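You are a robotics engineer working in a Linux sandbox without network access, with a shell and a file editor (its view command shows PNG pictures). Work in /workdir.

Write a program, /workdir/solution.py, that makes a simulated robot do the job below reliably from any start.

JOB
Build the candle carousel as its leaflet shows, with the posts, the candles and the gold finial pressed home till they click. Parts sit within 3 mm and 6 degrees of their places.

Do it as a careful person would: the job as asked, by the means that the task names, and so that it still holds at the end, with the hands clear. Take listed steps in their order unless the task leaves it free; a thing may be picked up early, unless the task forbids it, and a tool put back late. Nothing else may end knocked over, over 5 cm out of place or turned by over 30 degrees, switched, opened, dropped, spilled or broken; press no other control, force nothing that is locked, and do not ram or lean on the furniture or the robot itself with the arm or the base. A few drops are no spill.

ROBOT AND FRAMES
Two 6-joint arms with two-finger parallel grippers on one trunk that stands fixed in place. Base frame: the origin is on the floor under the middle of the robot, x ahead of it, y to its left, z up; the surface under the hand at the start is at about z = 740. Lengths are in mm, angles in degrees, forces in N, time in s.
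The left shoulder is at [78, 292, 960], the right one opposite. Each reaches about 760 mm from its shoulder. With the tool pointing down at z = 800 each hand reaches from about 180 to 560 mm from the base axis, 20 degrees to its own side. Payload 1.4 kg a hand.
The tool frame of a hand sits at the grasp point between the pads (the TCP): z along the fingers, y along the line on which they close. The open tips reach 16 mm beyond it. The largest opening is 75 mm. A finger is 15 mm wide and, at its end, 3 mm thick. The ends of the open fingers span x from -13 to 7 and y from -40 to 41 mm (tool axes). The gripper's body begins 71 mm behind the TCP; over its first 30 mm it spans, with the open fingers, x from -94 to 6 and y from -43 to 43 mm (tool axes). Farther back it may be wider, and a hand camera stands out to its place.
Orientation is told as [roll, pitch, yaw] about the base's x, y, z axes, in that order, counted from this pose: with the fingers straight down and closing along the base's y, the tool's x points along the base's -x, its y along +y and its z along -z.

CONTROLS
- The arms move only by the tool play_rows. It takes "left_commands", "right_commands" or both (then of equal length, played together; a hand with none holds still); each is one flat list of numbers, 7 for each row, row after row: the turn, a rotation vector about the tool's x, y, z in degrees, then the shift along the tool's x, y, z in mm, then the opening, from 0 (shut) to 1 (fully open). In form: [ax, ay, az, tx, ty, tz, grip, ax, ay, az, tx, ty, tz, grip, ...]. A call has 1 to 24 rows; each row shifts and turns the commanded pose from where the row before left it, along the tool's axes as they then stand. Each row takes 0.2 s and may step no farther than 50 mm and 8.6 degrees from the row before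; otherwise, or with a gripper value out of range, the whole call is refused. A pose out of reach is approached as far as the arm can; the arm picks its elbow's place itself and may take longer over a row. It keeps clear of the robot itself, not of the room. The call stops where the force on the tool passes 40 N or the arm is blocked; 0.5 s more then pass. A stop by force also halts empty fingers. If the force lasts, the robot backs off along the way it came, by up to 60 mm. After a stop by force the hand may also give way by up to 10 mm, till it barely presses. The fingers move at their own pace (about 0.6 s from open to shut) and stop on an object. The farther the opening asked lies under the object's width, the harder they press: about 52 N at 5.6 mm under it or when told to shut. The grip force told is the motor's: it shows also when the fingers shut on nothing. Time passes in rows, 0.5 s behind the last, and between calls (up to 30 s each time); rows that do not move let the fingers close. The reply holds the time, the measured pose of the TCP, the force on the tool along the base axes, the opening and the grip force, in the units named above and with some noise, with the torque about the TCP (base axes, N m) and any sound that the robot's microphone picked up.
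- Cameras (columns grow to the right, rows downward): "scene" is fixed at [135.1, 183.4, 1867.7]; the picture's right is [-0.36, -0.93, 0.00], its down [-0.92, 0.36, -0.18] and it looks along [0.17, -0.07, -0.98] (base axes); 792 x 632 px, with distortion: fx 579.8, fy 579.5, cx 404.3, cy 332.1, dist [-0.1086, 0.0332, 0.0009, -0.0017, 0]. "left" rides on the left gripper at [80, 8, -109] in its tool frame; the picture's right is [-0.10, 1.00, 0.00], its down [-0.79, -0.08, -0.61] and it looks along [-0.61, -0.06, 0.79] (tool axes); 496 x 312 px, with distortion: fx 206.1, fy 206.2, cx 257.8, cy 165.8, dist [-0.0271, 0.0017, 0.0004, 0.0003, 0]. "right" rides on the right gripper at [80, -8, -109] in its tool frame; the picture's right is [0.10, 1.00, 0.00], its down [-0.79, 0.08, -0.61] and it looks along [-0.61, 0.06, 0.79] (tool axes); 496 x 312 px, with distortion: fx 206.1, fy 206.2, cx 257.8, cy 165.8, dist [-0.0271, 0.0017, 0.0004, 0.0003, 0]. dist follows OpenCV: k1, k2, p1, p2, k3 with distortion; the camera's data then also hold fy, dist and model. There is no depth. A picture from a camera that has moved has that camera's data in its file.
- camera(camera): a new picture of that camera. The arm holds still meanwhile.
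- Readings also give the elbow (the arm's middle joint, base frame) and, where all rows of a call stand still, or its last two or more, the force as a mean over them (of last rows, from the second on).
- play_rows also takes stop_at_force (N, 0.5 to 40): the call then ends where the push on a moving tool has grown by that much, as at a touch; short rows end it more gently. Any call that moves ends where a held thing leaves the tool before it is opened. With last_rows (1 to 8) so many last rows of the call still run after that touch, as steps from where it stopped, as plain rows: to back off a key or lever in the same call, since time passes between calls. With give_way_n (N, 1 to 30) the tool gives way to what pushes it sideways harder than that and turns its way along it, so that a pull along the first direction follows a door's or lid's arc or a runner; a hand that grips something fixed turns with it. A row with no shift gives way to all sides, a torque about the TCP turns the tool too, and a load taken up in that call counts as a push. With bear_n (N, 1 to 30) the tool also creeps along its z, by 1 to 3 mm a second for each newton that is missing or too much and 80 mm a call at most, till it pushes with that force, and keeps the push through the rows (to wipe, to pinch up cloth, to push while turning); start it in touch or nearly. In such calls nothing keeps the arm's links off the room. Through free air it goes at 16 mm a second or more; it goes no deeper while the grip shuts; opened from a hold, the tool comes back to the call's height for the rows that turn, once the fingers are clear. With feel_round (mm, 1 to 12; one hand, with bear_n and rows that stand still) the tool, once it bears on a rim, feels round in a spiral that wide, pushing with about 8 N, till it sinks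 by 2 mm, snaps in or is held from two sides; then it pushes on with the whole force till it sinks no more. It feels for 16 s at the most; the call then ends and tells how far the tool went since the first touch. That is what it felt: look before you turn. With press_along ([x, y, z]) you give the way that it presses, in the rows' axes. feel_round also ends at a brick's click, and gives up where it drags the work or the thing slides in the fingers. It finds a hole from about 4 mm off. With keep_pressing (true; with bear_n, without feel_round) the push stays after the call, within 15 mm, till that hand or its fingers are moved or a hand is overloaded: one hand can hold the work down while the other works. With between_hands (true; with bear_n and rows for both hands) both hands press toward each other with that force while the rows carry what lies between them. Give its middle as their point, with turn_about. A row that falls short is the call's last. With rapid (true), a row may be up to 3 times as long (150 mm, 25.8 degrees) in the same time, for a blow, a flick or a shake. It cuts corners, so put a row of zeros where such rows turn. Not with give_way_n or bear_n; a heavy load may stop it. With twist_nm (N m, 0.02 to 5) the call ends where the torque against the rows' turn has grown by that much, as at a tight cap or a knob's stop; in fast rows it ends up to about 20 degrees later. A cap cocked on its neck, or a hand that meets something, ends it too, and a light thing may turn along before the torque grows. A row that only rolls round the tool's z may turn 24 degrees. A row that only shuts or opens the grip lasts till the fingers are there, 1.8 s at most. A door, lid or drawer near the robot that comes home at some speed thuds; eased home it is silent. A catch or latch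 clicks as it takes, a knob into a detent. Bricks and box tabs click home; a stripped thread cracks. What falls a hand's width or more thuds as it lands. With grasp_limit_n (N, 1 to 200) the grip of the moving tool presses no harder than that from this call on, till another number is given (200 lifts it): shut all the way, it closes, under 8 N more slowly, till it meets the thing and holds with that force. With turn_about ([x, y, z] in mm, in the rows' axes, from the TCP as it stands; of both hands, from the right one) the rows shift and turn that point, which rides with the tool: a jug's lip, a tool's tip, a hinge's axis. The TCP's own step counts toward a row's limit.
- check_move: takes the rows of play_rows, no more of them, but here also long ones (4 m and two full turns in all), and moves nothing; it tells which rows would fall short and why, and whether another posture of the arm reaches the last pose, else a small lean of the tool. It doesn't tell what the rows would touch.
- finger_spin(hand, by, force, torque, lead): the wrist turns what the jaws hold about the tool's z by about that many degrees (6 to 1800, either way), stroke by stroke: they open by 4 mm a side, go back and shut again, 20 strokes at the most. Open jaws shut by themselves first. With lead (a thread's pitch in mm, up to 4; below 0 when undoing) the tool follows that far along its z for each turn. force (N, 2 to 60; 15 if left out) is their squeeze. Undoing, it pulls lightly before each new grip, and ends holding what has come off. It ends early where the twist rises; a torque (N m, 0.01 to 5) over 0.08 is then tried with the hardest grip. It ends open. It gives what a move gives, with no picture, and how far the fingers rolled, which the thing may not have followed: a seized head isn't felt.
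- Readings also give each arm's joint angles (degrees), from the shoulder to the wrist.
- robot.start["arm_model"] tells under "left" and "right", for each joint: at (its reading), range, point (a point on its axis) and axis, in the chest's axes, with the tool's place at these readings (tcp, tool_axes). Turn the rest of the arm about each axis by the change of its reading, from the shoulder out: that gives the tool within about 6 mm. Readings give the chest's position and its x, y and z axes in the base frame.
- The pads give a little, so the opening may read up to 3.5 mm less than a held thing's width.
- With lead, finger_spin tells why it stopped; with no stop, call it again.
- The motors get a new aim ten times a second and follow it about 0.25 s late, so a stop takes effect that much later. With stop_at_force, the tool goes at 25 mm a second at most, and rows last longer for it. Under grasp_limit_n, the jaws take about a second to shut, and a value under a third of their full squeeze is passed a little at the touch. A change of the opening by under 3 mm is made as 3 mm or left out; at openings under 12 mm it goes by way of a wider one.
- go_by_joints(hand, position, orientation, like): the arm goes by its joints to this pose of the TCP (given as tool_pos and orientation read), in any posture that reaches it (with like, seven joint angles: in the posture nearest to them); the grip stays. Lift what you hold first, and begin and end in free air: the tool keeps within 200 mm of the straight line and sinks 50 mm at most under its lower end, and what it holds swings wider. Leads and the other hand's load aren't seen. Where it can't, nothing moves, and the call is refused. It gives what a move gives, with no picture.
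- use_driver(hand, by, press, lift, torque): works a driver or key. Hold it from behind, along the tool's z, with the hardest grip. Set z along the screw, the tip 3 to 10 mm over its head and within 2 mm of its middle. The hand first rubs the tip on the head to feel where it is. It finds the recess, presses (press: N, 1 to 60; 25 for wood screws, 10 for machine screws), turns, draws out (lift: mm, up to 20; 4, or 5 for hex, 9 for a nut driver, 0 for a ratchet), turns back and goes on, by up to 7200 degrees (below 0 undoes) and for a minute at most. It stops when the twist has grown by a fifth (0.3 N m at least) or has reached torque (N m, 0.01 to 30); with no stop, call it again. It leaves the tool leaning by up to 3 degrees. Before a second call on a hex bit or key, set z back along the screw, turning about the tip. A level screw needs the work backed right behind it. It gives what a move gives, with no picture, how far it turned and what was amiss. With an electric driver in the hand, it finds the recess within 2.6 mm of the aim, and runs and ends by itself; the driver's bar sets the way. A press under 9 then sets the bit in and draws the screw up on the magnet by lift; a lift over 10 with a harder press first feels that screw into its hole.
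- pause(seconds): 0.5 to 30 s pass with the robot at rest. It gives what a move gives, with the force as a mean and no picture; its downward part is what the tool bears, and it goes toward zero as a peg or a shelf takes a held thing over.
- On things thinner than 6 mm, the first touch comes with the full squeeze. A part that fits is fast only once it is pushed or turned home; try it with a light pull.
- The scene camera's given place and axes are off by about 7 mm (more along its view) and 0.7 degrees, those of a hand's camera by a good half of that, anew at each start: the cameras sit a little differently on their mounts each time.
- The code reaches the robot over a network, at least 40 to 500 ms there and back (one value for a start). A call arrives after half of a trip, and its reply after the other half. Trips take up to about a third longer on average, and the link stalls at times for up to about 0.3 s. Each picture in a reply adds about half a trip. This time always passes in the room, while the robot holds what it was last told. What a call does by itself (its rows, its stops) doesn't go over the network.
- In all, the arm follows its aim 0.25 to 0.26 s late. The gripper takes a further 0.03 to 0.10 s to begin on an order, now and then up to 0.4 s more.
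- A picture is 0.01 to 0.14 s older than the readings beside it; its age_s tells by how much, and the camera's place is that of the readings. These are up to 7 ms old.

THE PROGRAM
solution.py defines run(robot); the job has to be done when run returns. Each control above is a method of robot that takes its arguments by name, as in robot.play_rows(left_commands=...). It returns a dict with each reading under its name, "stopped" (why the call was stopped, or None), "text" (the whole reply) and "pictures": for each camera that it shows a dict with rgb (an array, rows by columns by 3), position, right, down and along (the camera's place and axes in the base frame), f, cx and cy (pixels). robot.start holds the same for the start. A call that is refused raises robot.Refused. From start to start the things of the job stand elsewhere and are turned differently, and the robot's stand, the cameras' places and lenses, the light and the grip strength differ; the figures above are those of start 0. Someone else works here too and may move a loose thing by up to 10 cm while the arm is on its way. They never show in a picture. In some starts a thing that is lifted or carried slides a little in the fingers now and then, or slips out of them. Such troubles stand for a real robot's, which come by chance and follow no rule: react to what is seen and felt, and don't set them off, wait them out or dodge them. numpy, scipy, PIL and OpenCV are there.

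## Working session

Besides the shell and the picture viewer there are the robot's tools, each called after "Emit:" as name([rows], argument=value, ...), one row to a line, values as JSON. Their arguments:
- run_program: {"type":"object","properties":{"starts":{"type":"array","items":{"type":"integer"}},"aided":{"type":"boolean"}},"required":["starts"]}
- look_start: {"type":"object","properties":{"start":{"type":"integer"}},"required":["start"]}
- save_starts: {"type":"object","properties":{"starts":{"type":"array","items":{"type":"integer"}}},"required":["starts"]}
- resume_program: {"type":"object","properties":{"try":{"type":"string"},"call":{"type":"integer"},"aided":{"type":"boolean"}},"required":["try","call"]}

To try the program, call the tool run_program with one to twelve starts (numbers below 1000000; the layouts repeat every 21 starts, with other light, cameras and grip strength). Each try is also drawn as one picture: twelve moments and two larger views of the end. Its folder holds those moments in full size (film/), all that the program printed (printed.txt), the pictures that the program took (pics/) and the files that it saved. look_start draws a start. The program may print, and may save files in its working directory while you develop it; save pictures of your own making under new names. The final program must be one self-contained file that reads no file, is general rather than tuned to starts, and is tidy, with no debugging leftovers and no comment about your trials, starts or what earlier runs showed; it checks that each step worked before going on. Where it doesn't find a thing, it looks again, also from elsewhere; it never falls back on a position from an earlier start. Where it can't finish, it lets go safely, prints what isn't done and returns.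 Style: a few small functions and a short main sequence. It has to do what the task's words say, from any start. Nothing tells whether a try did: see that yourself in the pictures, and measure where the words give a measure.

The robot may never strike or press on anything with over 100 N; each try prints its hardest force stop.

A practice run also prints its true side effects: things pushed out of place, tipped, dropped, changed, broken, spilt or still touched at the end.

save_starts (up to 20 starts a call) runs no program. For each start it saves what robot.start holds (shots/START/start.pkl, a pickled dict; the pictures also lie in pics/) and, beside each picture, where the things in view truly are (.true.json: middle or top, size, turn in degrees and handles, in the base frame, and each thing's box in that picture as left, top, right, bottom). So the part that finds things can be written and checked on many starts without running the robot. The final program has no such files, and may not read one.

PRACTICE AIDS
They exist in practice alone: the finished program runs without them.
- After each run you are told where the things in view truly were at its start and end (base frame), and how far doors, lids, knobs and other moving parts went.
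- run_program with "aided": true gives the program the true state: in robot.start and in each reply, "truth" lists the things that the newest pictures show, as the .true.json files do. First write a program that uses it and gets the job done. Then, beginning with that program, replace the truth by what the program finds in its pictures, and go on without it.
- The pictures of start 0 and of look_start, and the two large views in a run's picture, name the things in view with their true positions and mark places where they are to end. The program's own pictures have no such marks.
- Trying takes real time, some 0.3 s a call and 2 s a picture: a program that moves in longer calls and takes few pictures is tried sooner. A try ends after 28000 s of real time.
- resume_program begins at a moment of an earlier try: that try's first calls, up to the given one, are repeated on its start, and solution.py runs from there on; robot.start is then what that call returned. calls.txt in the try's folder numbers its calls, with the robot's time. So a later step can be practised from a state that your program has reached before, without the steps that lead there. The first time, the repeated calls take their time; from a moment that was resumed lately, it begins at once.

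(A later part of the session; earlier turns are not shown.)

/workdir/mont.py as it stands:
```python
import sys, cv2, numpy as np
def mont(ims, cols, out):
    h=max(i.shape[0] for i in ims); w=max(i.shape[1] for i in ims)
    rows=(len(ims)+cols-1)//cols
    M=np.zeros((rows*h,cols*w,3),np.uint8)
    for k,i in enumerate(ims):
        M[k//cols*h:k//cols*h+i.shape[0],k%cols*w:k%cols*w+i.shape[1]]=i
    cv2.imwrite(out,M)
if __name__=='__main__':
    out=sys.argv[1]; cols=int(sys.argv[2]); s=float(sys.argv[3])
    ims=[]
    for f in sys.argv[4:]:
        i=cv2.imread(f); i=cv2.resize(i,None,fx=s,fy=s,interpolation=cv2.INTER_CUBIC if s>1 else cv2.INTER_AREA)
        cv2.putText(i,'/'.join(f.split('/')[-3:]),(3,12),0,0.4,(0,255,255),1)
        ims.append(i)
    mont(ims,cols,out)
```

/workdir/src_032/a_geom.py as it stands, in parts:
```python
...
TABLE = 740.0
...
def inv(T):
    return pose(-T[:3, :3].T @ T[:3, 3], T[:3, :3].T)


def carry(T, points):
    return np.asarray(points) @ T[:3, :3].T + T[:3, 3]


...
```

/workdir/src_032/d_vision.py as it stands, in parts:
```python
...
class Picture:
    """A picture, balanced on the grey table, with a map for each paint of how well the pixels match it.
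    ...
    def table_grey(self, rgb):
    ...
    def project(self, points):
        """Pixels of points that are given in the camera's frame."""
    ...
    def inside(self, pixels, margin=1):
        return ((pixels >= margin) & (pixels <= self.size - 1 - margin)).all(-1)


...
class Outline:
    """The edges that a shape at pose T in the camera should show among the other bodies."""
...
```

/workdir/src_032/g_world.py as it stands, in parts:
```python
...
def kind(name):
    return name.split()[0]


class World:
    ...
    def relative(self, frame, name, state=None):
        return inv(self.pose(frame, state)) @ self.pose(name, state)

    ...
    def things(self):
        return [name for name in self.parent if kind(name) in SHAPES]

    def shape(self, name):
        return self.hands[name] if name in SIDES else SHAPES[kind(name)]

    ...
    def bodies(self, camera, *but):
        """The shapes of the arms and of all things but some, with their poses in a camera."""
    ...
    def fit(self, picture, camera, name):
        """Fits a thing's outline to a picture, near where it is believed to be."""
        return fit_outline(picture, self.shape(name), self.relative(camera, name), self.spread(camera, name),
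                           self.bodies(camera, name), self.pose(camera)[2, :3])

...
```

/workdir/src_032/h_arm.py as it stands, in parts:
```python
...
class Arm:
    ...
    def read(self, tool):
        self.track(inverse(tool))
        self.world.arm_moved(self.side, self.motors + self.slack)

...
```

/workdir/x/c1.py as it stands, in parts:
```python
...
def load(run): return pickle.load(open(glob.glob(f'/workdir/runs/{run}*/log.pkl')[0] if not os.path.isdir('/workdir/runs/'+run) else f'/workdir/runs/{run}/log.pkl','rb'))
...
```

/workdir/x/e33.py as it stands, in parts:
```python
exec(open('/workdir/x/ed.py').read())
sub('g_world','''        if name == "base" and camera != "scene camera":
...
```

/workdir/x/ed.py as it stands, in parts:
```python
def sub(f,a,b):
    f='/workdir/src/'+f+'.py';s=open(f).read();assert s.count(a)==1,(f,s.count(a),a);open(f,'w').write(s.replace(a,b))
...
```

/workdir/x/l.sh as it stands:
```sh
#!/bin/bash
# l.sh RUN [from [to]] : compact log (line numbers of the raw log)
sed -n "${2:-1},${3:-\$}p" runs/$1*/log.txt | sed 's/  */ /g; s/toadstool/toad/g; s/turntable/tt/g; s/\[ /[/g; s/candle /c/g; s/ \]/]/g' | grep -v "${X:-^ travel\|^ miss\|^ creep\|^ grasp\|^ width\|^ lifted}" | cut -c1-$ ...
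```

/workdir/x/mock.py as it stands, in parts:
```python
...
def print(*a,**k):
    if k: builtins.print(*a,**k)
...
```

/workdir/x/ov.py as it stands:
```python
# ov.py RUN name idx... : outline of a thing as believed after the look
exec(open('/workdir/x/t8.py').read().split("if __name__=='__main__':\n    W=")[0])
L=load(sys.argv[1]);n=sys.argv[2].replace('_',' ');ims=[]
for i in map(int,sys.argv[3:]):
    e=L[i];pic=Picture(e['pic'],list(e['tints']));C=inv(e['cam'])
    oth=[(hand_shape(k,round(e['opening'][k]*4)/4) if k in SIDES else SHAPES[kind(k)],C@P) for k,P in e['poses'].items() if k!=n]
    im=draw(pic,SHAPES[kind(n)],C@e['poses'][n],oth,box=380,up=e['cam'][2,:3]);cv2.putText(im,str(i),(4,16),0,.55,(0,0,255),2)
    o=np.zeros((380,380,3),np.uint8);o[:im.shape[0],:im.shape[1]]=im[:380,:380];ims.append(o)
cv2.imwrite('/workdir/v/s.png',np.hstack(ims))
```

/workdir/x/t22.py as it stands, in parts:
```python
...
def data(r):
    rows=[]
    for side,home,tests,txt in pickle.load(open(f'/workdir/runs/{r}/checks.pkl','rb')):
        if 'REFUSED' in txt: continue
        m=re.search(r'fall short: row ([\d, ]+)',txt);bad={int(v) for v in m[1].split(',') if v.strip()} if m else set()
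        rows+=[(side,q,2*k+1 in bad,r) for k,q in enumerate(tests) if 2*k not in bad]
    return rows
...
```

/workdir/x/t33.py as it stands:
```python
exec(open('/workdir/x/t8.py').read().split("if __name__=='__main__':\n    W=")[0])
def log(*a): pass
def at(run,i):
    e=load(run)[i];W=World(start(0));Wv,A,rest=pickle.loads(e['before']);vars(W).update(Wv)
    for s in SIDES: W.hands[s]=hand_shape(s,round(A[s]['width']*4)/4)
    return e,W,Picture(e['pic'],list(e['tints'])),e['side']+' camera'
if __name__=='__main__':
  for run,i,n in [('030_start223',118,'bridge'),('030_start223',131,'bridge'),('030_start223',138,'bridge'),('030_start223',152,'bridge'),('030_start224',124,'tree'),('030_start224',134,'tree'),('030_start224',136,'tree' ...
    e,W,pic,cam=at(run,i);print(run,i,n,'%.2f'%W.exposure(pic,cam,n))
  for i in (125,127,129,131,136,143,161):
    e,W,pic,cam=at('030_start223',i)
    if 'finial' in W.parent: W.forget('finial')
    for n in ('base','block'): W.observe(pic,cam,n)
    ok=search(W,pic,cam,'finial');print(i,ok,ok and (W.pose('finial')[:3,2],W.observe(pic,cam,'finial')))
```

View /workdir/v/s.png

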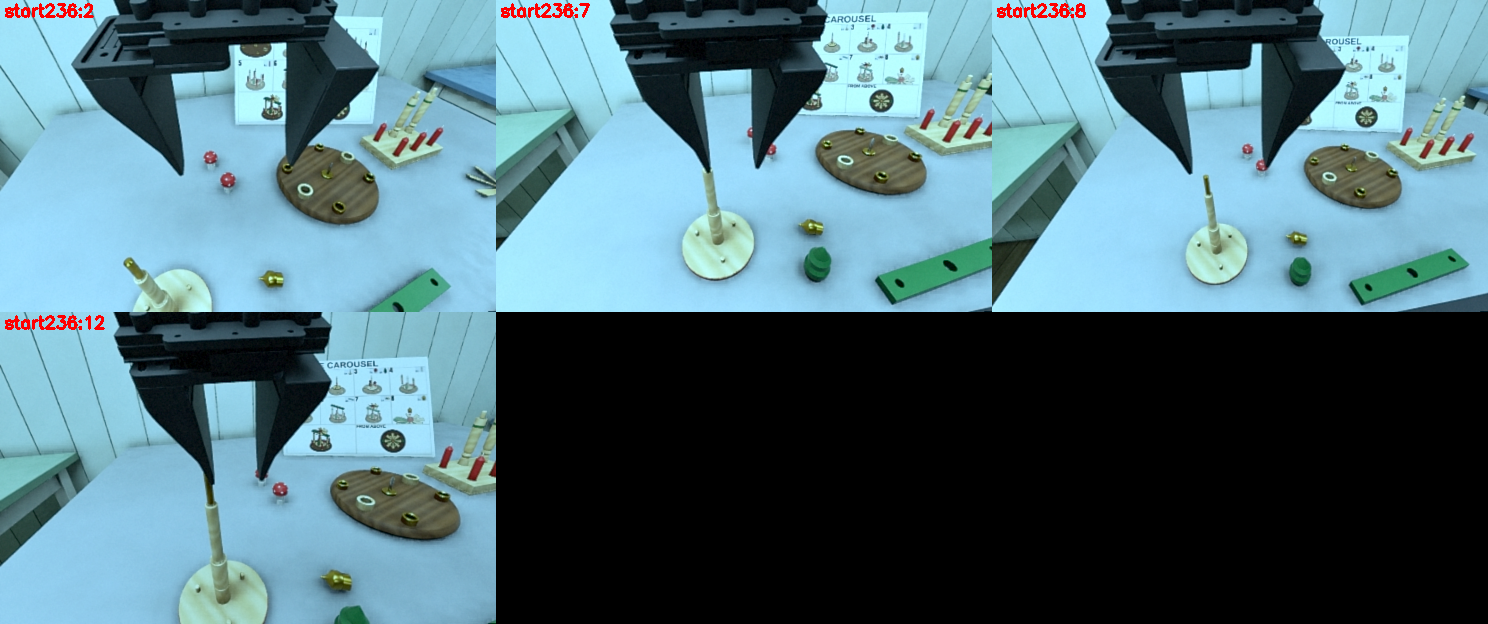

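```bash
cd /workdir && cat src/d_vision.py src/e_fit.py; cat x/t8.py | head -40
```

```text
# ---------------------------------------------------------------- pictures

def ramp(x, low, high):
    return np.clip((x - low) / (high - low), 0, 1)


def stated_pose(data):
    left, _, right = np.linalg.svd(np.array([data["right"], data["down"], data["along"]]).T)
    return pose(data["position"], left @ right)


class Picture:
    """A picture, balanced on the grey table, with a map for each paint of how well the pixels match it.

    tints holds the table's colour in this camera's earlier pictures."""

    def __init__(self, data, tints):
        self.focal = np.array([data["f"], data.get("fy", data["f"])])
        self.centre = np.array([data["cx"], data["cy"]]) - 0.5
        self.lens = np.array(data.get("dist", np.zeros(5)), float)
        self.stated = stated_pose(data)
        self.size = np.array(data["rgb"].shape[1::-1])
        rgb = data["rgb"].astype(np.float32)
        grey = self.table_grey(rgb)
        tints.append(grey / grey[1])
        self.rgb = rgb / np.float32(grey[1] * np.median(tints, axis=0))
        self.light = self.rgb ** 2
        hue, sat, val = cv2.split(cv2.cvtColor(self.rgb, cv2.COLOR_RGB2HSV))
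        hue = (hue + 60) % 360 - 60
        yellow = ramp(hue, 27, 32) * ramp(hue, 68, 55) * ramp(val, 0.05, 0.16)
        self.paints = np.array([
            ramp(hue, -22, -12) * ramp(hue, 20, 12) * ramp(sat, 0.3, 0.55) * ramp(val, 0.05, 0.18),
            ramp(hue, 60, 90) * ramp(hue, 175, 155) * ramp(sat, 0.12, 0.28) * ramp(val * sat, 0.02, 0.06),
            ramp(hue, 10, 18) * ramp(hue, 35, 30) * ramp(sat, 0.2, 0.42) * ramp(val, 1.15, 0.95) * ramp(val, 0.04, 0.1),
            yellow * ramp(sat + 0.25 * np.minimum(val, 1), 0.35, 0.5) * ramp(sat + 0.4 * val, 1.2, 1.05),
            yellow * ramp(sat + 0.4 * val, 0.7, 0.98),
            ramp(val, 0.5, 0.25) * ramp(val * sat, 0.16, 0.07),
            ramp(val, 1.0, 0.0),
            ramp(sat, 0.3, 0.15) * ramp(val, 0.3, 0.55),
        ], np.float32)
        self.dark = ramp(val, 0.45, 0.18)

    def table_grey(self, rgb):
        spots = np.mgrid[200:660:10, -500:600:10, TABLE:TABLE + 1].reshape(3, -1).T
        spots = carry(inv(self.stated), spots)
        pixels = self.project(spots[spots[:, 2] > 30])
        pixels = pixels[self.inside(pixels)].astype(int)
        for colours in (rgb[pixels[:, 1], pixels[:, 0]], rgb.reshape(-1, 3)[::7]):
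            grey = colours[(colours.max(1) > 85) & (np.ptp(colours, axis=1) < 0.24 * colours.max(1))]
            if len(grey) > 60:
                return np.median(grey, axis=0)
        return np.float32([170, 170, 170])

    def project(self, points):
        """Pixels of points that are given in the camera's frame."""
        x, y = (points[:, :2] / np.maximum(points[:, 2:], 1)).T
        k1, k2, p1, p2, _ = self.lens
        r = np.minimum(x * x + y * y, 4)
        scale = 1 + k1 * r + k2 * r * r
        return np.c_[x * scale + 2 * p1 * x * y + p2 * (r + 2 * x * x),
                     y * scale + 2 * p2 * x * y + p1 * (r + 2 * y * y)] * self.focal + self.centre

    def rays(self, pixels):
        flat = (np.array(pixels, float).reshape(-1, 1, 2) - self.centre) / self.focal
        flat = cv2.undistortPoints(flat, np.eye(3), self.lens).reshape(-1, 2)
        return unit(np.c_[flat, np.ones(len(flat))])

    def inside(self, pixels, margin=1):
        return ((pixels >= margin) & (pixels <= self.size - 1 - margin)).all(-1)


def look_up(image, pixels, how=cv2.INTER_LINEAR):
    pixels = pixels.astype(np.float32)
    return cv2.remap(image, pixels[..., 0], pixels[..., 1], how, borderMode=cv2.BORDER_REPLICATE)


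def first_hit(bodies, rays):
    """Distance, paint and normal of what rays from the camera meet among (shape, pose in the camera)."""
    far, paint, normal = np.full(len(rays), np.inf), np.full(len(rays), -1), np.zeros((len(rays), 3))
    for shape, T in bodies:
        middle = carry(T, shape.middle)
        near = np.flatnonzero(middle @ middle - np.maximum(rays @ middle, 0) ** 2 < shape.radius ** 2)
        if len(near):
            t, p, n = shape.cast(inv(T)[:3, 3], rays[near] @ T[:3, :3])
            hit = t < far[near]
            far[near[hit]], paint[near[hit]], normal[near[hit]] = t[hit], p[hit], n[hit] @ T[:3, :3].T
    return far, paint, normal


class Outline:
    """The edges that a shape at pose T in the camera should show among the other bodies."""

    def __init__(self, picture, shape, T, others=(), up=None, spacing=2.5):
        step = spacing * np.linalg.norm(carry(T, shape.middle)) / picture.focal[0]
        points, tangents, inward = shape.borders(inv(T)[:3, 3], step)
        seen = carry(T, points)
        keep = picture.inside(picture.project(seen), 3) & (seen[:, 2] > 15)
        points, seen = points[keep], seen[keep]
        tangents, inward = tangents[keep] @ T[:3, :3].T, inward[keep] @ T[:3, :3].T
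        rays, distance = unit(seen), np.linalg.norm(seen, axis=1)
        out = unit(np.cross(rays, tangents))
        out *= -np.sign((out * inward).sum(1, keepdims=True)) / picture.focal[0]
        far, paint, normal = first_hit([(shape, T)], unit(rays - 0.1 * out))
        _, beyond, beyond_normal = first_hit([(shape, T), *others], unit(rays + 0.1 * out))
        shade = (beyond_normal - normal) @ (T[:3, 2] if up is None else up)
        mirrored = (paint == BRASS) & (beyond == RED)
        keep = (abs(far - distance) < 3) & (paint != PLAIN) & ((beyond != paint) | (shade > 0.7)) & ~mirrored
        for side in (-1.5, 2.5):
            keep &= first_hit(others, unit(rays + side * out))[0] > distance - 1
        edge_on = [(abs(n @ T[:3, 2]) > 0.99) & (abs((n * rays).sum(1)) < 0.15) for n in (normal, beyond_normal)]
        self.points, self.shaded = points[keep], (beyond == paint)[keep]
        self.faint = (edge_on[0] | edge_on[1] & (beyond == paint))[keep]
        self.paint = np.where(self.shaded, HOLE, paint[keep])
        self.pixels, self.dim = picture.project(seen[keep]), 0.7 * (np.linalg.norm(carry(T, shape.middle)) < 230)
        along = unit(picture.project((seen + 0.1 * tangents)[keep]) - self.pixels)
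        across = np.c_[along[:, 1], -along[:, 0]]
        self.normals = across * np.sign((across * (picture.project((seen + distance[:, None] * out)[keep])
                                                   - self.pixels)).sum(1, keepdims=True))

    def contrast(self, picture, pixels, reach):
        """How much better the picture matches each edge's paint just inside these pixels than outside;
        and how well it matches on both sides."""
        step, both = np.zeros((2, *pixels.shape[:2]), np.float32)
        for paint in np.unique(self.paint):
            ours = self.paint == paint
            sides = [pixels[ours] + way * reach * self.normals[ours, None] for way in (-1, 1)]
            image = -2.7 * picture.rgb[..., 1] if paint == HOLE else picture.paints[paint]
            inner, outer = (look_up(image, side) for side in sides)
            step[ours], both[ours] = inner - outer, np.clip(np.minimum(inner, outer), 0, 1)
            if paint in (RED, GREEN, PINE, BRASS):
                deeper = sides[0] - 0.6 * self.normals[ours, None]
                shadow = look_up(picture.dark, deeper) - np.maximum(outer, look_up(picture.dark, sides[1]))
                step[ours] += self.dim * np.maximum(shadow, 0)
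        return np.clip(1.5 * step, -1, 1), both

    def candidates(self, picture, reach, count=4):
        """For each edge point the likeliest edges along its normal: offsets in pixels, and qualities."""
        offsets = np.arange(-reach - 1.5, reach + 1.6, 0.25)
        lines = self.pixels[:, None] + offsets[:, None] * self.normals[:, None]
        aside = np.c_[self.normals[:, 1], -self.normals[:, 0]][:, None]
        colours = sum(look_up(picture.light, lines + k * aside, cv2.INTER_CUBIC) for k in (-0.7, 0, 0.7)) / 3
        slope = 4 * np.linalg.norm(gaussian_filter1d(colours, 1.5, axis=1, order=1), axis=2)
        before, here, after = slope[:, :-2], slope[:, 1:-1], slope[:, 2:]
        level = np.sqrt(np.maximum(colours[:, 1:-1].max(2), 1e-3))
        step, both = self.contrast(picture, lines[:, 1:-1], 1.3)
        quality = ((here > before) & (here >= after)) * ramp(here / (level * (0.5 + 1.5 * level)), 0.035, 0.15) \
            * np.maximum(step, 0.3 * both)
        exact = offsets[1:-1] + 0.125 * (before - after) / np.minimum(before - 2 * here + after, -1e-9)
        best = np.argsort(-quality, axis=1)[:, :count]
        quality = np.take_along_axis(quality, best, 1)
        return np.where(quality > 0, np.take_along_axis(exact, best, 1), 0), quality

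    def rates(self, picture, T):
        """Pixels that each edge point moves along its normal per unit of nudge to T."""
        arms = self.points @ T[:3, :3].T
        seen = arms + T[:3, 3]
        shift = np.array([((picture.project(seen + 0.1 * axis) - picture.project(seen)) * self.normals).sum(1) * 10
                          for axis in np.eye(3)]).T
        return np.c_[shift, np.cross(arms, shift)]


# ---------------------------------------------------------------- fitting a shape to a picture

# An edge's scatter and the bias of a whole outline, in pixels; and how many edge points count as independent.
EDGE_NOISE, EDGE_BIAS, EDGE_COUNT = 0.45, 0.2, 60


def slide_to_match(picture, outline, T, spread):
    """T, changed within its spread so that the whole outline matches the picture best; and how well it does."""
    arm = outline.points.mean(0) @ T[:3, :3].T
    here = picture.project((T[:3, 3] + arm)[None])[0]
    moves = np.array([picture.project((T[:3, 3] + arm + v[:3] + np.cross(v[3:], arm))[None])[0] - here
                      for v in np.eye(6) * 1e-3]).T * 1e3
    in_picture = moves @ spread @ moves.T + np.eye(2) * 0.5
    reach = np.minimum(3.5 * np.sqrt(np.diag(in_picture)), 70).astype(int)
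    stride = 1 if reach.prod() < 400 else 2
    shifts = np.mgrid[-reach[0]:reach[0] + 1:stride, -reach[1]:reach[1] + 1:stride].reshape(2, -1).T
    cost = (shifts @ np.linalg.inv(in_picture) * shifts).sum(1)
    shifts, cost = shifts[cost < 14], cost[cost < 14]
    match = outline.contrast(picture, outline.pixels[:, None] + shifts, 2.0)[0].mean(0)
    best = shifts[np.argmax(match - 0.008 * cost)]
    return nudged(T, spread @ moves.T @ np.linalg.solve(in_picture, best) * (reach.max() > 3)), match.max()


def fit_outline(picture, shape, expected, spread, others=(), up=None):
    """Fits a shape that is expected at a pose in the camera, with this covariance, to the picture's edges.

    Gives None if too little is in view; else the pose, the edges' information matrix and gradient at that
    pose, and the share of the expected edges that was found."""
    outline = Outline(picture, shape, expected, others, up, 4.0)
    if len(outline.points) < 8:
        return None
    T = slide_to_match(picture, outline, expected, spread)[0]
    prior = np.linalg.inv(spread + np.diag([1e-3] * 3 + [1e-7] * 3))
    rates = outline.rates(picture, expected)
    doubt = np.sqrt(np.percentile((rates @ spread * rates).sum(1), 80))
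    for reach, widths in ((9, (4, 3, 2.2)), (5, (2.2, 1.6, 1.2)), (3, (1.2, 0.9, 0.7)), (2, (0.6, 0.5, 0.45))):
        if widths[0] > max(2 * doubt, 1.3):
            continue
        outline = Outline(picture, shape, T, others, up)
        if len(outline.points) < 12:
            return None
        offsets, quality = outline.candidates(picture, reach)
        rates = np.c_[outline.rates(picture, T), ~outline.shaded]
        off, step = np.r_[gap(expected, T), 0], np.zeros(7)
        stiffness = np.diag([0.0] * 6 + [1 / EDGE_BIAS ** 2])
        stiffness[:6, :6] = prior
        for width in np.repeat(widths, 2):
            belief = quality * np.exp(-0.5 * ((offsets - (rates @ step)[:, None]) / width) ** 2)
            belief /= belief.sum(1, keepdims=True) + 0.25
            weight = 1 / (max(width, EDGE_NOISE) ** 2 * (1 + belief.sum() / EDGE_COUNT))
            information = weight * (rates.T * belief.sum(1)) @ rates
            pull = weight * rates.T @ (belief * offsets).sum(1)
            step = np.linalg.solve(information + stiffness, pull - stiffness @ off)
        T = nudged(T, step[:6])
    pull -= information[:, :6] @ step[:6]
    share = information[:6, 6] / (information[6, 6] + stiffness[6, 6])
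    telling = 1 - 0.8 * np.maximum(outline.contrast(picture, outline.pixels[:, None], 2.0)[1][:, 0], outline.faint)
    found = (belief.sum(1) > 0.4) @ telling / telling.sum()
    return T, information[:6, :6] - np.outer(share, information[6, :6]), pull[:6] - share * pull[6], found
exec(open('/workdir/x/c1.py').read().rsplit("if __na"+"me__",1)[0]);exec(open('/workdir/x/aid.py').read())
def world_at(run,i,s):
    e=load(run)[i];W=World(start(s));Wv,A,rest=pickle.loads(e['before']);vars(W).update(Wv);return W
if __name__=='__main__':
    W=world_at('022_start22',121,22);goal=W.pose('base')@pose([0,0,150]);print(goal[:3,3],W.pose('bridge')[:3,3])
    print('seat',{k:round(v[0]) for k,v in seatings(W,'bridge',goal).items()});print('pick',{k:round(v[0]) for k,v in holds(W,'bridge',W.pose('bridge'),64)})
    for side in SIDES:
        room=Room(W,side,goal[0,3]+35,changed={'bridge':goal})
        for lean in (25,35,42,48,55):
            for T in tool_poses('bridge',goal,hold('bridge',lean)):
                q,r=room.reserve(T);q2,r2=room.reserve(lifted(T,76))
                if r>-15: print(side,lean,(q/DEG).round(),'%.0f'%r,(q2/DEG).round(),'%.0f'%r2,'clear %.1f %.1f'%(room.clearance(T,hand_shape(side,48)),room.clearance(lifted(T,64),hand_shape(side,48))))
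    for i in (4,):
        W=world_at('022_start22',i,22);print(buildable(W,W.pose('base')),W.pose('base')[:3,3],{k:round(v[0]) for k,v in seatings(W,'bridge',W.pose('base')@pose([0,0,150])).items()})
    W=world_at('022_start22',121,22);print([(s,(W.state[W.rows[s+' offsets']]/DEG).round(1)) for s in SIDES])
    W=world_at('022_start22',4,22);print([(s,(W.state[W.rows[s+' offsets']]/DEG).round(1)) for s in SIDES])
```

```bash
cd /workdir && python3 x/ov.py 032_start236 base 2 7 8 12 2>&1 | tail -3
```

```text
    im=draw(pic,SHAPES[kind(n)],C@e['poses'][n],oth,box=380,up=e['cam'][2,:3]);cv2.putText(im,str(i),(4,16),0,.55,(0,0,255),2)
                                  ~~~~~~~~~~^^^
KeyError: 'base'
```

```bash
cd /workdir && cat > x/t40.py <<'E'
exec(open('/workdir/x/t33.py').read().split("if __name__=='__main__':\n  for run")[0])
ims=[]
for i in (2,7):
    e,W,pic,cam=at('032_start236',i)
    print(i,e['tints'],pic.table_grey(e['pic']['rgb'].astype(np.float32)))
    im=np.clip(pic.rgb*170,0,255).astype(np.uint8)[...,::-1].copy()
    for n in W.things():
        o=Outline(pic,W.shape(n),W.relative(cam,n),W.bodies(cam,n))
        for p in o.pixels: cv2.circle(im,tuple(np.round(p).astype(int)),0,(0,0,255),-1)
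    ims.append(cv2.resize(im[::-1,::-1],None,fx=1.5,fy=1.5))
    rgb=e['pic']['rgb']; print(np.median(rgb[100:200,350:450].reshape(-1,3),axis=0))
cv2.imwrite('v/s.png',np.hstack(ims))
E
python3 x/t40.py
```

```text
2 [array([0.81, 1.  , 0.86], dtype=float32), array([0.81, 1.  , 0.8 ], dtype=float32)] [127. 157. 126.]
[122. 193. 230.]
7 [array([0.81, 1.  , 0.86], dtype=float32), array([0.81, 1.  , 0.8 ], dtype=float32), array([0.81, 1.  , 0.84], dtype=float32)] [128. 158. 132.]
[132. 210. 252.]
```

View /workdir/v/s.png

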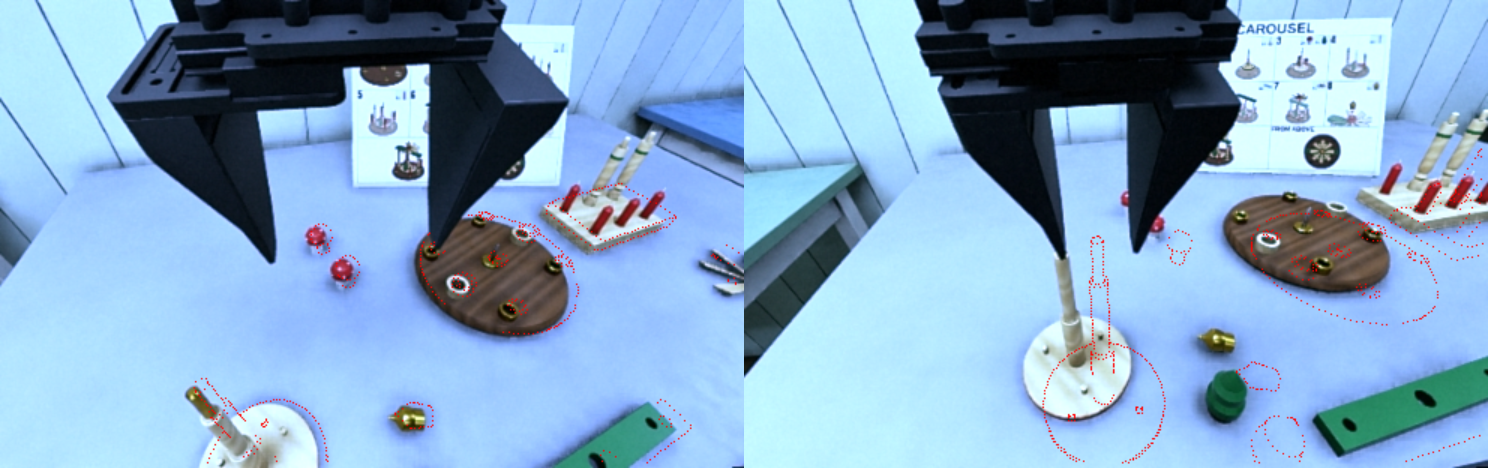

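```bash
cd /workdir && ls runs/032_start236 runs/032_start236/pics | head -20; cat runs/032_start236/pics/000_left.json; ls shots | wc -l; cat x/dev.py | head -30; cat x/ed.py
```

```text
runs/032_start236:
calls.txt
film
film.png
log.pkl
log.txt
pics
printed.txt
solution.py

runs/032_start236/pics:
000_left.json
000_left.png
000_right.json
000_right.png
000_scene.json
000_scene.png
003_scene.json
003_scene.png
009_scene.json
{"position": [211.2, 425.2, 1071.0], "right": [0.0918, 0.9957, 0.0153], "down": [0.7908, -0.0822, 0.6066], "along": [0.6052, -0.0435, -0.7949], "f": 206.1, "cx": 257.8, "cy": 165.8, "fy": 206.2, "dist": [-0.0271, 0.0017, 0.0004, 0.0003, 0], "model": "radial", "age_s": 0.049}40
import sys,glob,pickle,json,inspect,os
os.environ['OMP_NUM_THREADS']=os.environ['OPENBLAS_NUM_THREADS']='1'
sys.path[:0]=['/workdir','/workdir/x']
for f in sorted(glob.glob('/workdir/src/*.py')): exec(compile(open(f).read(),f,'exec'))
from mont import mont
from scipy.spatial import cKDTree
np.set_printoptions(precision=2,suppress=True,linewidth=170)
def defaults(f): return {k:v.default for k,v in inspect.signature(f).parameters.items()}
def truth(s):
    th={}
    for c in ('scene','left','right'):
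        for t in json.load(open(f'/workdir/shots/{s}/pics/000_{c}.true.json'))['things']: th[(t['name'],tuple(t['centre']))]=t
    return list(th.values())
def start(s): return pickle.load(open(f'/workdir/shots/{s}/start.pkl','rb'))
def cov(t,r): return np.diag(np.r_[np.ones(3)*t,np.ones(3)*r*DEG]**2)
def draw(pic,shape,T,others=(),box=500,pad=10,up=None):
    o=Outline(pic,shape,T,others,up);u=o.pixels
    if not len(u): return np.zeros((50,50,3),np.uint8)
    x0,y0=np.maximum(u.min(0).astype(int)-pad,0);x1,y1=np.minimum(u.max(0).astype(int)+pad,pic.size)
    s=min(box/(x1-x0),box/(y1-y0),9)
    im=cv2.resize(np.clip(pic.rgb[y0:y1,x0:x1,::-1]*170,0,255).astype(np.uint8),None,fx=s,fy=s,interpolation=cv2.INTER_CUBIC)
    d,q=o.candidates(pic,2);ok=((abs(d)<.7)&(q>.2)).any(1)
    for p,k in zip(u,ok): cv2.circle(im,tuple((((p-[x0,y0]+.5)*s-.5)*16).astype(int)),18,(255,255,0) if k else (255,0,255),-1,cv2.LINE_AA,4)
    return cv2.rotate(im,cv2.ROTATE_180) if pic.size[0]==496 else im
def joint(build,P,free,views,widths=(1.5,1.2,1,.8,.6,.5,.4,.4),psig=2.,quiet=False):
    """views: list of dict(pic,T,others,sig)"""
    P=dict(P);P0=dict(P);n=len(free)
    for v in views: v.setdefault('T0',v['T'])
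    for w in widths:
        sh=build(**P);alt=[build(**{**P,k:P[k]+.02}) for k in free]
def sub(f,a,b):
    f='/workdir/src/'+f+'.py';s=open(f).read();assert s.count(a)==1,(f,s.count(a),a);open(f,'w').write(s.replace(a,b))
def between(f,a,b,new):
    f='/workdir/src/'+f+'.py';s=open(f).read();i=s.index(a);j=s.index(b,i) if b else len(s);open(f,'w').write(s[:i]+new+s[j:])
```

```bash
cd /workdir && cat > x/t41.py <<'E'
exec(open('/workdir/x/dev.py').read())
from PIL import Image
seen={};
for d in sorted(glob.glob('runs/*_start*'))+sorted(glob.glob('shots/*')):
    s=int(d.split('start')[-1].split('/')[-1])
    if s in seen or not os.path.exists(d+'/pics/000_left.json'): continue
    seen[s]=d
rows=[]
for s,d in sorted(seen.items()):
    for c in ('scene','left','right'):
        try: data=json.load(open(f'{d}/pics/000_{c}.json'))
        except Exception: continue
        data['rgb']=np.array(Image.open(f'{d}/pics/000_{c}.png').convert('RGB'))
        t=[];pic=Picture(data,t);rgb=data['rgb'].astype(np.float32)
        spots = np.mgrid[200:660:10, -500:600:10, TABLE:TABLE + 1].reshape(3, -1).T
        spots = carry(inv(pic.stated), spots);px=pic.project(spots[spots[:,2]>30]);px=px[pic.inside(px)].astype(int)
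        col=rgb[px[:,1],px[:,0]];col=col[col.max(1)>85];m=np.median(col,0)
        rows.append((s,c,m,t[0],len(col)))
rows.sort(key=lambda r:-np.ptp(r[2])/r[2].max())
print(len(rows))
for r in rows[:25]: print(r[0],r[1],r[2],'%.2f'%(np.ptp(r[2])/r[2].max()),r[2]/r[2][1],r[3],r[4])
print(np.percentile([np.ptp(r[2])/r[2].max() for r in rows],[50,75,90,95,99]))
print('dev',sorted([(round(float(np.abs(r[2]/r[2][1]-r[3]).max()),2),r[0],r[1]) for r in rows])[-25:])
print('bright',np.percentile([r[2].max() for r in rows],[0,1,5,50,95,99,100]))
E
python3 x/t41.py
```

```text
282
236 left [124. 195. 231.] 0.46 [0.64 1.   1.18] [0.81 1.   0.86] 2584
10 left [198. 172. 145.] 0.27 [1.15 1.   0.84] [1.13 1.   0.88] 3816
205 right [184. 165. 137.] 0.26 [1.12 1.   0.83] [1.11 1.   0.87] 2894
25 left [186. 164. 142.] 0.24 [1.13 1.   0.87] [1.13 1.   0.89] 3488
101 right [155. 144. 121.] 0.22 [1.08 1.   0.84] [1.05 1.   0.91] 2310
217 right [196. 177. 154.] 0.21 [1.11 1.   0.87] [1.1  1.   0.88] 2607
109 right [166. 153. 131.] 0.21 [1.08 1.   0.86] [1.07 1.   0.89] 2892
32 scene [189. 170. 150.] 0.21 [1.11 1.   0.88] [1.1 1.  0.9] 4785
240 right [181. 169. 144.] 0.20 [1.07 1.   0.85] [1.06 1.   0.89] 2848
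17 scene [212. 193. 170.] 0.20 [1.1  1.   0.88] [1.09 1.   0.92] 4300
16 right [172. 160. 138.] 0.20 [1.08 1.   0.86] [1.06 1.   0.9 ] 2847
6 right [170. 158. 138.] 0.19 [1.08 1.   0.87] [1.05 1.   0.92] 3275
109 left [199. 183. 162.] 0.19 [1.09 1.   0.89] [1.07 1.   0.9 ] 3917
43 right [179. 166. 146.] 0.18 [1.08 1.   0.88] [1.07 1.   0.89] 2187
62 right [197. 181. 161.] 0.18 [1.09 1.   0.89] [1.08 1.   0.9 ] 2342
205 left [192. 179. 157.] 0.18 [1.07 1.   0.88] [1.06 1.   0.92] 3624
12 left [161. 147. 132.] 0.18 [1.1 1.  0.9] [1.09 1.   0.9 ] 3833
212 left [180. 167. 148.] 0.18 [1.08 1.   0.89] [1.07 1.   0.91] 3502
4 right [159. 150. 131.] 0.18 [1.06 1.   0.87] [1.04 1.   0.92] 2587
233 left [161. 151. 133.] 0.17 [1.07 1.   0.88] [1.06 1.   0.9 ] 3583
100 left [167. 156. 138.] 0.17 [1.07 1.   0.88] [1.06 1.   0.9 ] 3509
110 right [158. 147. 131.] 0.17 [1.07 1.   0.89] [1.06 1.   0.92] 3105
109 scene [183. 173. 152.] 0.17 [1.06 1.   0.88] [1.05 1.   0.9 ] 4375
29 left [148. 140. 123.] 0.17 [1.06 1.   0.88] [1.03 1.   0.9 ] 3136
42 right [178. 166. 148.] 0.17 [1.07 1.   0.89] [1.06 1.   0.9 ] 2443
[0.1  0.14 0.17 0.18 0.24]
dev [(0.04, 13, 'scene'), (0.04, 15, 'scene'), (0.04, 17, 'scene'), (0.04, 26, 'right'), (0.04, 27, 'left'), (0.04, 27, 'right'), (0.04, 34, 'left'), (0.04, 38, 'scene'), (0.04, 59, 'scene'), (0.04, 205, 'left'), (0.04, 205, 'right'), (0.04, 205, 'scene'), (0.04, 236, 'right'), (0.04, 240, 'right'), (0.05, 3, 'right'), (0.05, 4, 'right'), (0.05, 5, 'right'), (0.05, 9, 'scene'), (0.05, 17, 'right'), (0.05, 34, 'right'), (0.05, 59, 'right'), (0.05, 206, 'right'), (0.06, 38, 'right'), (0.07, 101, 'right'), (0.32, 236, 'left')]
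bright [128.   142.43 148.05 171.   197.   212.19 231.  ]
```

```bash
cd /workdir && cat > x/t42.py <<'E'
exec(open('/workdir/x/t33.py').read().split("if __name__=='__main__':\n  for run")[0])
from PIL import Image
L=load('032_start236')
for i,e in enumerate(L):
    if e.get('side')=='left':
        pic=Picture(e['pic'],list(e['tints']));rgb=e['pic']['rgb'].astype(np.float32)
        spots = np.mgrid[200:660:10, -500:600:10, TABLE:TABLE + 1].reshape(3, -1).T
        spots = carry(inv(pic.stated), spots);px=pic.project(spots[spots[:,2]>30]);px=px[pic.inside(px)].astype(int)
        col=rgb[px[:,1],px[:,0]];col=col[col.max(1)>85];m=np.median(col,0);print(i,m,m/m[1],(rgb[...,2]>=254).mean())
E
python3 x/t42.py | head -20; python3 - <<'E'
import cv2,numpy as np
a=[cv2.imread(f'/workdir/runs/032_start236/pics/000_{c}.png') for c in ('left','right')]
cv2.imwrite('/workdir/v/s.png',np.hstack(a))
E
```

```text
2 [118. 185. 220.] [0.64 1.   1.19] 0.08274529569892473
7 [128. 199. 233.] [0.64 1.   1.17] 0.21102796732837056
8 [122. 190. 222.] [0.64 1.   1.17] 0.11977874276261373
12 [109. 172. 203.] [0.63 1.   1.18] 0.0327104011579818
13 [126. 198. 233.] [0.64 1.   1.18] 0.18902502067824647
27 [112.  174.  196.5] [0.64 1.   1.13] 0.04982811207609595
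28 [122. 190. 211.] [0.64 1.   1.11] 0.12041847601323408
31 [128. 196. 219.] [0.65 1.   1.12] 0.18030784739454095
32 [125. 195. 224.] [0.64 1.   1.15] 0.18236921009098428
35 [127. 197. 218.] [0.64 1.   1.11] 0.18587158808933002
36 [125. 194. 215.] [0.64 1.   1.11] 0.15250852977667495
39 [121. 188. 208.] [0.64 1.   1.11] 0.08874844913151365
40 [118. 183. 211.] [0.64 1.   1.15] 0.08764345533498759
59 [122. 189. 216.] [0.65 1.   1.14] 0.13008555624483042
60 [116. 180. 205.] [0.64 1.   1.14] 0.06180857113316791
63 [117. 183. 208.] [0.64 1.   1.14] 0.08368227874276261
64 [128. 198. 223.] [0.65 1.   1.13] 0.21119597808105872
67 [118. 183. 210.] [0.64 1.   1.15] 0.09769179073614558
68 [121. 187. 210.] [0.65 1.   1.12] 0.10087753308519437
71 [122.5 189.  215.5] [0.65 1.   1.14] 0.12935535566583953
```

View /workdir/v/s.png

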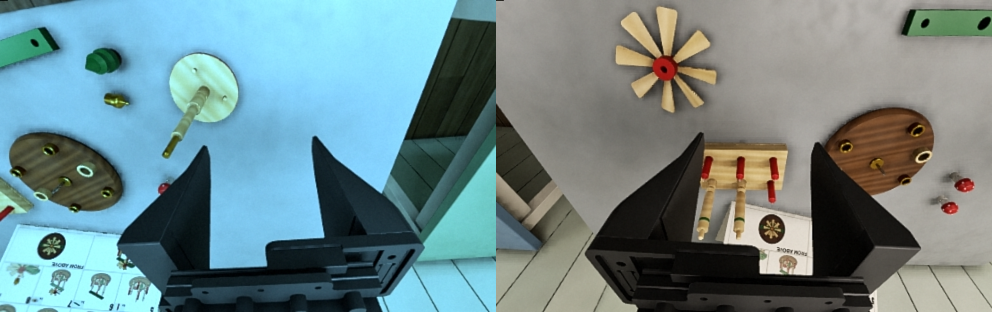

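```bash
cd /workdir && cat > /tmp/e1.py <<'E'
exec(open('/workdir/x/ed.py').read())
sub('d_vision','grey = self.table_grey(rgb)','grey = self.table_grey(rgb, tints)')
sub('d_vision','def table_grey(self, rgb):','def table_grey(self, rgb, tints):')
sub('d_vision','''            grey = colours[(colours.max(1) > 85) & (np.ptp(colours, axis=1) < 0.24 * colours.max(1))]
            if len(grey) > 60:
                return np.median(grey, axis=0)
''','''            colours = colours[colours.max(1) > 85]
            if len(colours) > 60:
                balanced = colours / np.median(tints or colours, axis=0)
                grey = colours[np.ptp(balanced, axis=1) < 0.2 * balanced.max(1)]
                if len(grey) > 60:
                    return np.median(grey, axis=0)
''')
sub('d_vision','return np.float32([170, 170, 170])','return 170 * np.median(tints or [np.ones(3)], axis=0)')
E
python3 /tmp/e1.py; cat > x/t43.py <<'E'
exec(open('/workdir/x/t33.py').read().split("if __name__=='__main__':\n  for run")[0])
from PIL import Image
import copy
for run in sys.argv[1:]:
    L=load(run);T={}
    for c in ('scene','left','right'):
        data=json.load(open(f'runs/{run}/pics/000_{c}.json'));data['rgb']=np.array(Image.open(f'runs/{run}/pics/000_{c}.png').convert('RGB'))
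        T[c]=[];Picture(data,T[c])
    res={}
    for i,e in enumerate(L):
        if 'pic' not in e or 'before' not in e: continue
        new=Picture(e['pic'],T[e['side']])
        if i%5 and not(run.endswith('236') and i<14): continue
        _,W,_,cam=at(run,i)
        old=Picture(e['pic'],list(e['tints'])*50)
        out=[]
        for n in W.things():
            a,b=W.fit(old,cam,n),W.fit(new,cam,n)
            if a and b: res.setdefault(kind(n),[]).append((a[3],b[3]));out.append('%s %.2f>%.2f'%(n,a[3],b[3]))
        if run.endswith('236') and i<14 and e['side']=='left': print(i,out)
    print(run,{c:np.median(T[c],0).round(2).tolist() for c in T},' '.join('%s %.3f>%.3f'%(k,*np.mean(v,0)) for k,v in res.items()),flush=True)
E
(python3 x/t43.py 032_start236 032_start240 > /tmp/a.txt 2>&1 &  python3 x/t43.py 032_start233 027_start205 > /tmp/b.txt 2>&1; wait); cat /tmp/a.txt /tmp/b.txt
```

```text
2 ['base 0.23>0.82', 'block 0.31>0.86', 'fan 0.12>0.93', 'turntable 0.16>0.78', 'bridge 0.36>1.00', 'toadstool 1 0.43>0.99', 'finial 0.03>0.79']
7 ['base 0.07>0.09', 'block 0.12>0.28', 'bridge 0.00>0.00', 'toadstool 1 0.00>0.00', 'tree 0.00>0.00', 'finial 0.03>0.03', 'candle 1 0.81>0.90', 'post 2 0.19>0.19', 'turntable 0.03>0.03']
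8 ['base 0.07>0.11', 'block 0.09>0.16', 'bridge 0.03>0.03', 'toadstool 1 0.00>0.00', 'toadstool 2 0.15>0.74', 'tree 0.00>0.00', 'finial 0.03>0.03', 'candle 1 0.85>0.85', 'candle 2 0.00>0.00', 'post 1 0.12>0.08', 'post 2 0.09>0.11', 'candle 4 0.00>0.00', 'turntable 0.03>0.08']
12 ['block 0.19>0.53', 'candle 1 0.90>0.90', 'base 0.08>0.11', 'toadstool 1 0.00>0.00', 'toadstool 2 0.27>0.83', 'finial 0.03>0.03', 'turntable 0.07>0.32']
13 ['block 0.18>0.39', 'candle 1 1.00>1.00', 'post 2 0.10>0.10', 'base 0.06>0.07', 'toadstool 1 0.00>0.00', 'toadstool 2 0.28>0.87', 'turntable 0.12>0.40']
032_start236 {'scene': [1.0299999713897705, 1.0, 0.949999988079071], 'left': [0.6299999952316284, 1.0, 1.190000057220459], 'right': [1.0099999904632568, 1.0, 0.9599999785423279]} base 0.559>0.634 block 0.643>0.751 fan 0.758>0.867 turntable 0.374>0.468 bridge 0.710>0.755 toadstool 0.598>0.691 finial 0.558>0.606 candle 0.729>0.730 post 0.445>0.472 tree 0.666>0.678
032_start240 {'scene': [1.0099999904632568, 1.0, 0.9300000071525574], 'left': [1.0099999904632568, 1.0, 0.9300000071525574], 'right': [1.0499999523162842, 1.0, 0.9100000262260437]} base 0.816>0.817 block 0.900>0.900 turntable 0.703>0.702 post 0.791>0.790 candle 0.875>0.875 fan 0.765>0.765 bridge 0.919>0.917 toadstool 0.738>0.741 tree 0.777>0.776 finial 0.851>0.847
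032_start233 {'scene': [1.0399999618530273, 1.0, 0.9100000262260437], 'left': [1.059999942779541, 1.0, 0.8899999856948853], 'right': [1.0099999904632568, 1.0, 0.9200000166893005]} base 0.831>0.830 block 0.943>0.940 turntable 0.813>0.811 toadstool 0.775>0.774 post 0.830>0.830 candle 0.897>0.898 fan 0.846>0.846 bridge 0.906>0.907 tree 0.860>0.861 finial 0.567>0.564
027_start205 {'scene': [1.0199999809265137, 1.0, 0.9399999976158142], 'left': [1.0499999523162842, 1.0, 0.9100000262260437], 'right': [1.0800000429153442, 1.0, 0.8899999856948853]} base 0.825>0.824 block 0.965>0.965 fan 0.725>0.721 bridge 0.850>0.851 post 0.828>0.828 candle 0.915>0.916 toadstool 0.721>0.721 turntable 0.762>0.762 tree 0.856>0.857 finial 0.807>0.807
```

```bash
cd /workdir && x/l.sh 032_start246 | sed -n '30,130p'; cat runs/032_start246/printed.txt | tail -20
```

```text
 search c1 0.00 0 0
 search c2 0.00 0 0
 search c3 0.00 0 0
 search c4 0.00 0 0
 spin of base 0 0.54 next 0.17
 survey left 2 base 0.93, block 0.85, fan 0.83, tt 0.59, bridge 0.98, toad 1 0.90, toad 2 0.89, tree 0.79, finial 0.76
 search post 1 0.74 block [598.96 -176.94 817.89]
 search post 2 0.72 block [583.11 -234.86 817.88]
 search c1 0.80 block [525.38 -218.79 781.06]
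 search c2 0.73 block [541.31 -160.88 781.01]
 search c3 0.69 block [557.56 -103.23 781.08]
 search c4 0.00 block None
 survey right 3 base 0.76, block 0.88, fan 0.91, tt 0.67, bridge 0.99, toad 1 0.90, toad 2 0.96, post 1 0.67, post 2 0.81, c1 0.94, c2 0.93, c3 0.93
 search c4 0.70 block [613.15 -117.45 781.06]
 survey scene 4 base 0.90, block 0.97, fan 0.94, tt 0.65, bridge 0.99, toad 1 0.95, toad 2 0.85, tree 0.85, finial 0.76, post 1 0.47, c3 0.68, c4 0.78
 spin of base 0 0.57 next 0.17
move base [-15. -15. 0. 0. 0. 0.]
 look 5 base 0.89 5.8/0.7
 look 6 base 0.88 1.5/0.1
 carried [2.71 -1.22 1.16 -0.2 -0.48 -0.06] [0.4, 0.3, -5.9] 5.3 
 carried [-0.42 0.4 -2.29 0.12 -0.08 -0.08] [-1.8, 1.7, -5.6] 5.3 
 carried [-3.01 0.6 0.95 0.13 0.64 -0.12] [2.2, 0.6, 3.9] 5.5 
 spin of base 0 0.78 next 0.06
 look 7 base 0.87 1.5/0.3
 survey scene 8 base 0.93, block 1.00, fan 0.95, tt 0.87, bridge 0.99, toad 1 0.95, post 1 0.59, post 2 0.62, c1 0.77, c2 0.72, c3 0.62, c4 0.77
 spin of base 0 0.58 next 0.21
move base [-15. 0. 0. 0. 0. 0.]
 look 9 base 0.89 0.6/0.0
 look 10 base 0.84 2.8/0.2
 carried [0.69 -0.04 -2.86 -0.06 -0.24 0.09] [1.4, -1.3, -6.7] 5.8 
 carried [3.29 -1.78 -0.2 -0.24 -0.43 -0.01] [6.7, -3.1, -4.9] 5.8 
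 carried [-2.58 1.4 0.81 0.32 0.63 -0.01] [0.5, 0.8, 3.3] 5.8 
 spin of base 0 0.76 next 0.07
 look 11 base 0.90 1.8/1.0
 survey scene 12 base 0.95, block 0.98, fan 0.96, tt 0.84, bridge 0.99, toad 1 0.95, post 1 0.59, post 2 0.64, c1 0.77, c2 0.72, c3 0.62, c4 0.77
 spin of base 0 0.61 next 0.20
tt 110 left 20 t 134.8
 look 13 tt 0.74 1.0/0.7
 look 14 tt 0.75 0.9/0.2
 look 15 tt 0.69 20.1/20.1
 in hand [5.95 1.2 19.16 -0.4 0. 0.67]
 look 16 tt 0.70 0.5/0.5
 try tt (-0.5, 0) 74
SLIPPED tt [492.28 92.48 960.14] 
TROUBLE the tt is lost 
 survey left 17 base 0.78, block 0.96, fan 0.84, post 1 0.80, post 2 0.83, c1 1.00, c2 0.96, c3 0.93, c4 0.93
 search tt 0.08 None [517.97 -525.99 771.92]
 survey scene 18 base 0.81, block 0.98, fan 0.96, bridge 0.99, toad 1 0.98, toad 2 0.00, post 1 0.59, post 2 0.67, c1 0.78, c2 0.72, c3 0.62, c4 0.70
 search toad 2 0.00 0 0
 search tt 0.07 None [182.1 -382.82 767.55]
 spin of base 0 0.43 next 0.15
 survey scene 19 base 0.80, block 0.99, fan 0.96, bridge 0.99, toad 1 0.98, toad 2 0.00, post 1 0.59, post 2 0.67, c1 0.78, c2 0.72, c3 0.62, c4 0.70
 search toad 2 0.00 0 0
 search tt 0.08 None [207.18 236.32 768.77]
 spin of base 0 0.43 next 0.15
 survey left 20 base 0.74, block 0.93, fan 0.90, bridge 1.00, c1 1.00
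 search tt 0.14 None [370.88 -522.67 766.62]
 survey left 21 base 0.70, block 0.97, fan 0.86, bridge 0.99, toad 1 0.93, toad 2 0.92, finial 0.85, post 1 0.80, post 2 0.75, c1 1.00, c2 1.00, c3 1.00
 search tt 0.23 None None
 survey right 22 base 0.63, block 0.88, fan 0.94, bridge 0.97, post 1 0.74, post 2 0.69, c1 0.90, c2 0.87, c3 0.93, c4 0.92
 search tt 0.34 None [528.92 188.11 829.2]
 survey left 23 base 0.58, bridge 1.00, toad 1 0.93, toad 2 0.88, tree 0.88, finial 0.73
 search tt 0.07 None [526.87 -18.67 767.05]
 survey left 24 base 0.67, block 0.96, fan 0.84, bridge 0.99, post 1 0.70, post 2 0.85, c1 0.95, c2 0.95, c3 0.95, c4 1.00
 search tt 0.04 None [308.7 -456.44 765.85]
 survey left 25 base 0.71, block 0.95, fan 0.90, post 1 0.73, post 2 0.73, c1 1.00, c2 1.00, c3 0.95, c4 0.86
 search tt 0.07 None [414.04 -532.22 771.93]
 survey right 26 base 0.65, block 0.92, fan 0.94, post 1 0.69, c1 0.92, c2 0.93, c3 0.95, c4 1.00
 search tt 0.08 None [213.69 -526.1 766.33]
 survey left 27 base 0.68, toad 1 0.89
 search tt 0.10 None [519.1 74.92 767.86]
 survey right 28 base 0.81, block 0.96, post 1 0.64, post 2 0.73, c1 0.82, c2 0.86, c3 0.93, c4 0.96
 search tt 0.03 None [490.08 -477.69 770.14]
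 survey right 29 base 0.61, bridge 0.99, toad 2 0.91, tree 0.72, finial 0.64
 search tt 0.08 None [577.27 168.52 829.22]
TROUBLE a part cannot be found 
 survey right 30 base 0.66, bridge 0.99, toad 2 0.98, tree 0.67, finial 0.65
 search tt 0.12 None [570.79 163.58 829.24]
 survey scene 31 base 0.76, block 0.98, fan 0.94, bridge 0.99, toad 1 0.98, toad 2 0.85, tree 0.85, finial 0.80, post 1 0.56, post 2 0.59, c1 0.77, c2 0.78, c3 0.68, c4 0
 search tt 0.07 None [207.96 98.52 769.26]
 spin of base 0 0.39 next 0.17
 survey scene 32 base 0.76, block 1.00, fan 0.94, bridge 0.99, toad 1 0.98, toad 2 0.85, tree 0.82, finial 0.86, post 1 0.61, post 2 0.59, c1 0.78, c2 0.73, c3 0.74, c4 0
 search tt 0.07 None [172.32 80.95 768.32]
 spin of base 0 0.39 next 0.17
 survey left 33 base 0.73, block 0.99, fan 0.89, bridge 0.96, c1 1.00, c2 1.00
 search tt 0.09 None [449.01 -519.33 769.31]
 survey left 34 base 0.70, block 0.97, fan 0.86, bridge 0.99, toad 1 0.97, toad 2 0.92, finial 0.90, post 1 0.75, post 2 0.79, c1 1.00, c2 1.00, c3 1.00
 search tt 0.12 None [582.37 -19.44 769.53]
 survey right 35 base 0.61, block 0.91, fan 0.92, bridge 1.00, post 1 0.75, post 2 0.72, c1 0.90, c2 0.93, c3 0.93, c4 0.92
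 search tt 0.29 None [529.16 189.57 829.13]
 survey left 36 base 0.58, bridge 1.00, toad 1 0.93, toad 2 0.89, tree 0.86, finial 0.71
 search tt 0.06 None [539.49 -32.84 767.8]
 survey left 37 base 0.68, block 0.96, fan 0.85, bridge 0.99, post 1 0.71, post 2 0.78, c1 0.95, c2 1.00, c3 1.00, c4 1.00
 search tt 0.04 None [310.28 -468.75 769.21]
 survey left 38 base 0.72, block 0.95, fan 0.90, post 1 0.77, post 2 0.62, c1 1.00, c2 1.00, c3 0.91, c4 1.00
 search tt 0.06 None [348.17 -541.82 766.91]
 survey right 39 base 0.79, block 0.92, fan 0.93, post 1 0.70, c1 0.92, c2 0.95, c3 1.00, c4 1.00
 search tt 0.09 None [207.46 -283.79 768.4]
 survey left 40 base 0.67, toad 1 0.90
 search tt 0.10 None [490.3 -48.87 768.73]
 survey right 41 base 0.93, block 0.96, post 1 0.70, post 2 0.74, c1 0.81, c2 0.86, c3 0.96, c4 0.96
the turntable slipped out of the fingers
the turntable is lost
a part cannot be found
a part cannot be found
a part cannot be found
a part cannot be found
a part cannot be found
a part cannot be found
a part cannot be found
a part cannot be found
a part cannot be found
OPEN ['turntable', 'toadstool 1', 'toadstool 2', 'tree', 'post 1', 'post 2', 'candle 1', 'candle 2', 'candle 3', 'candle 4', 'bridge', 'fan', 'finial']
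```

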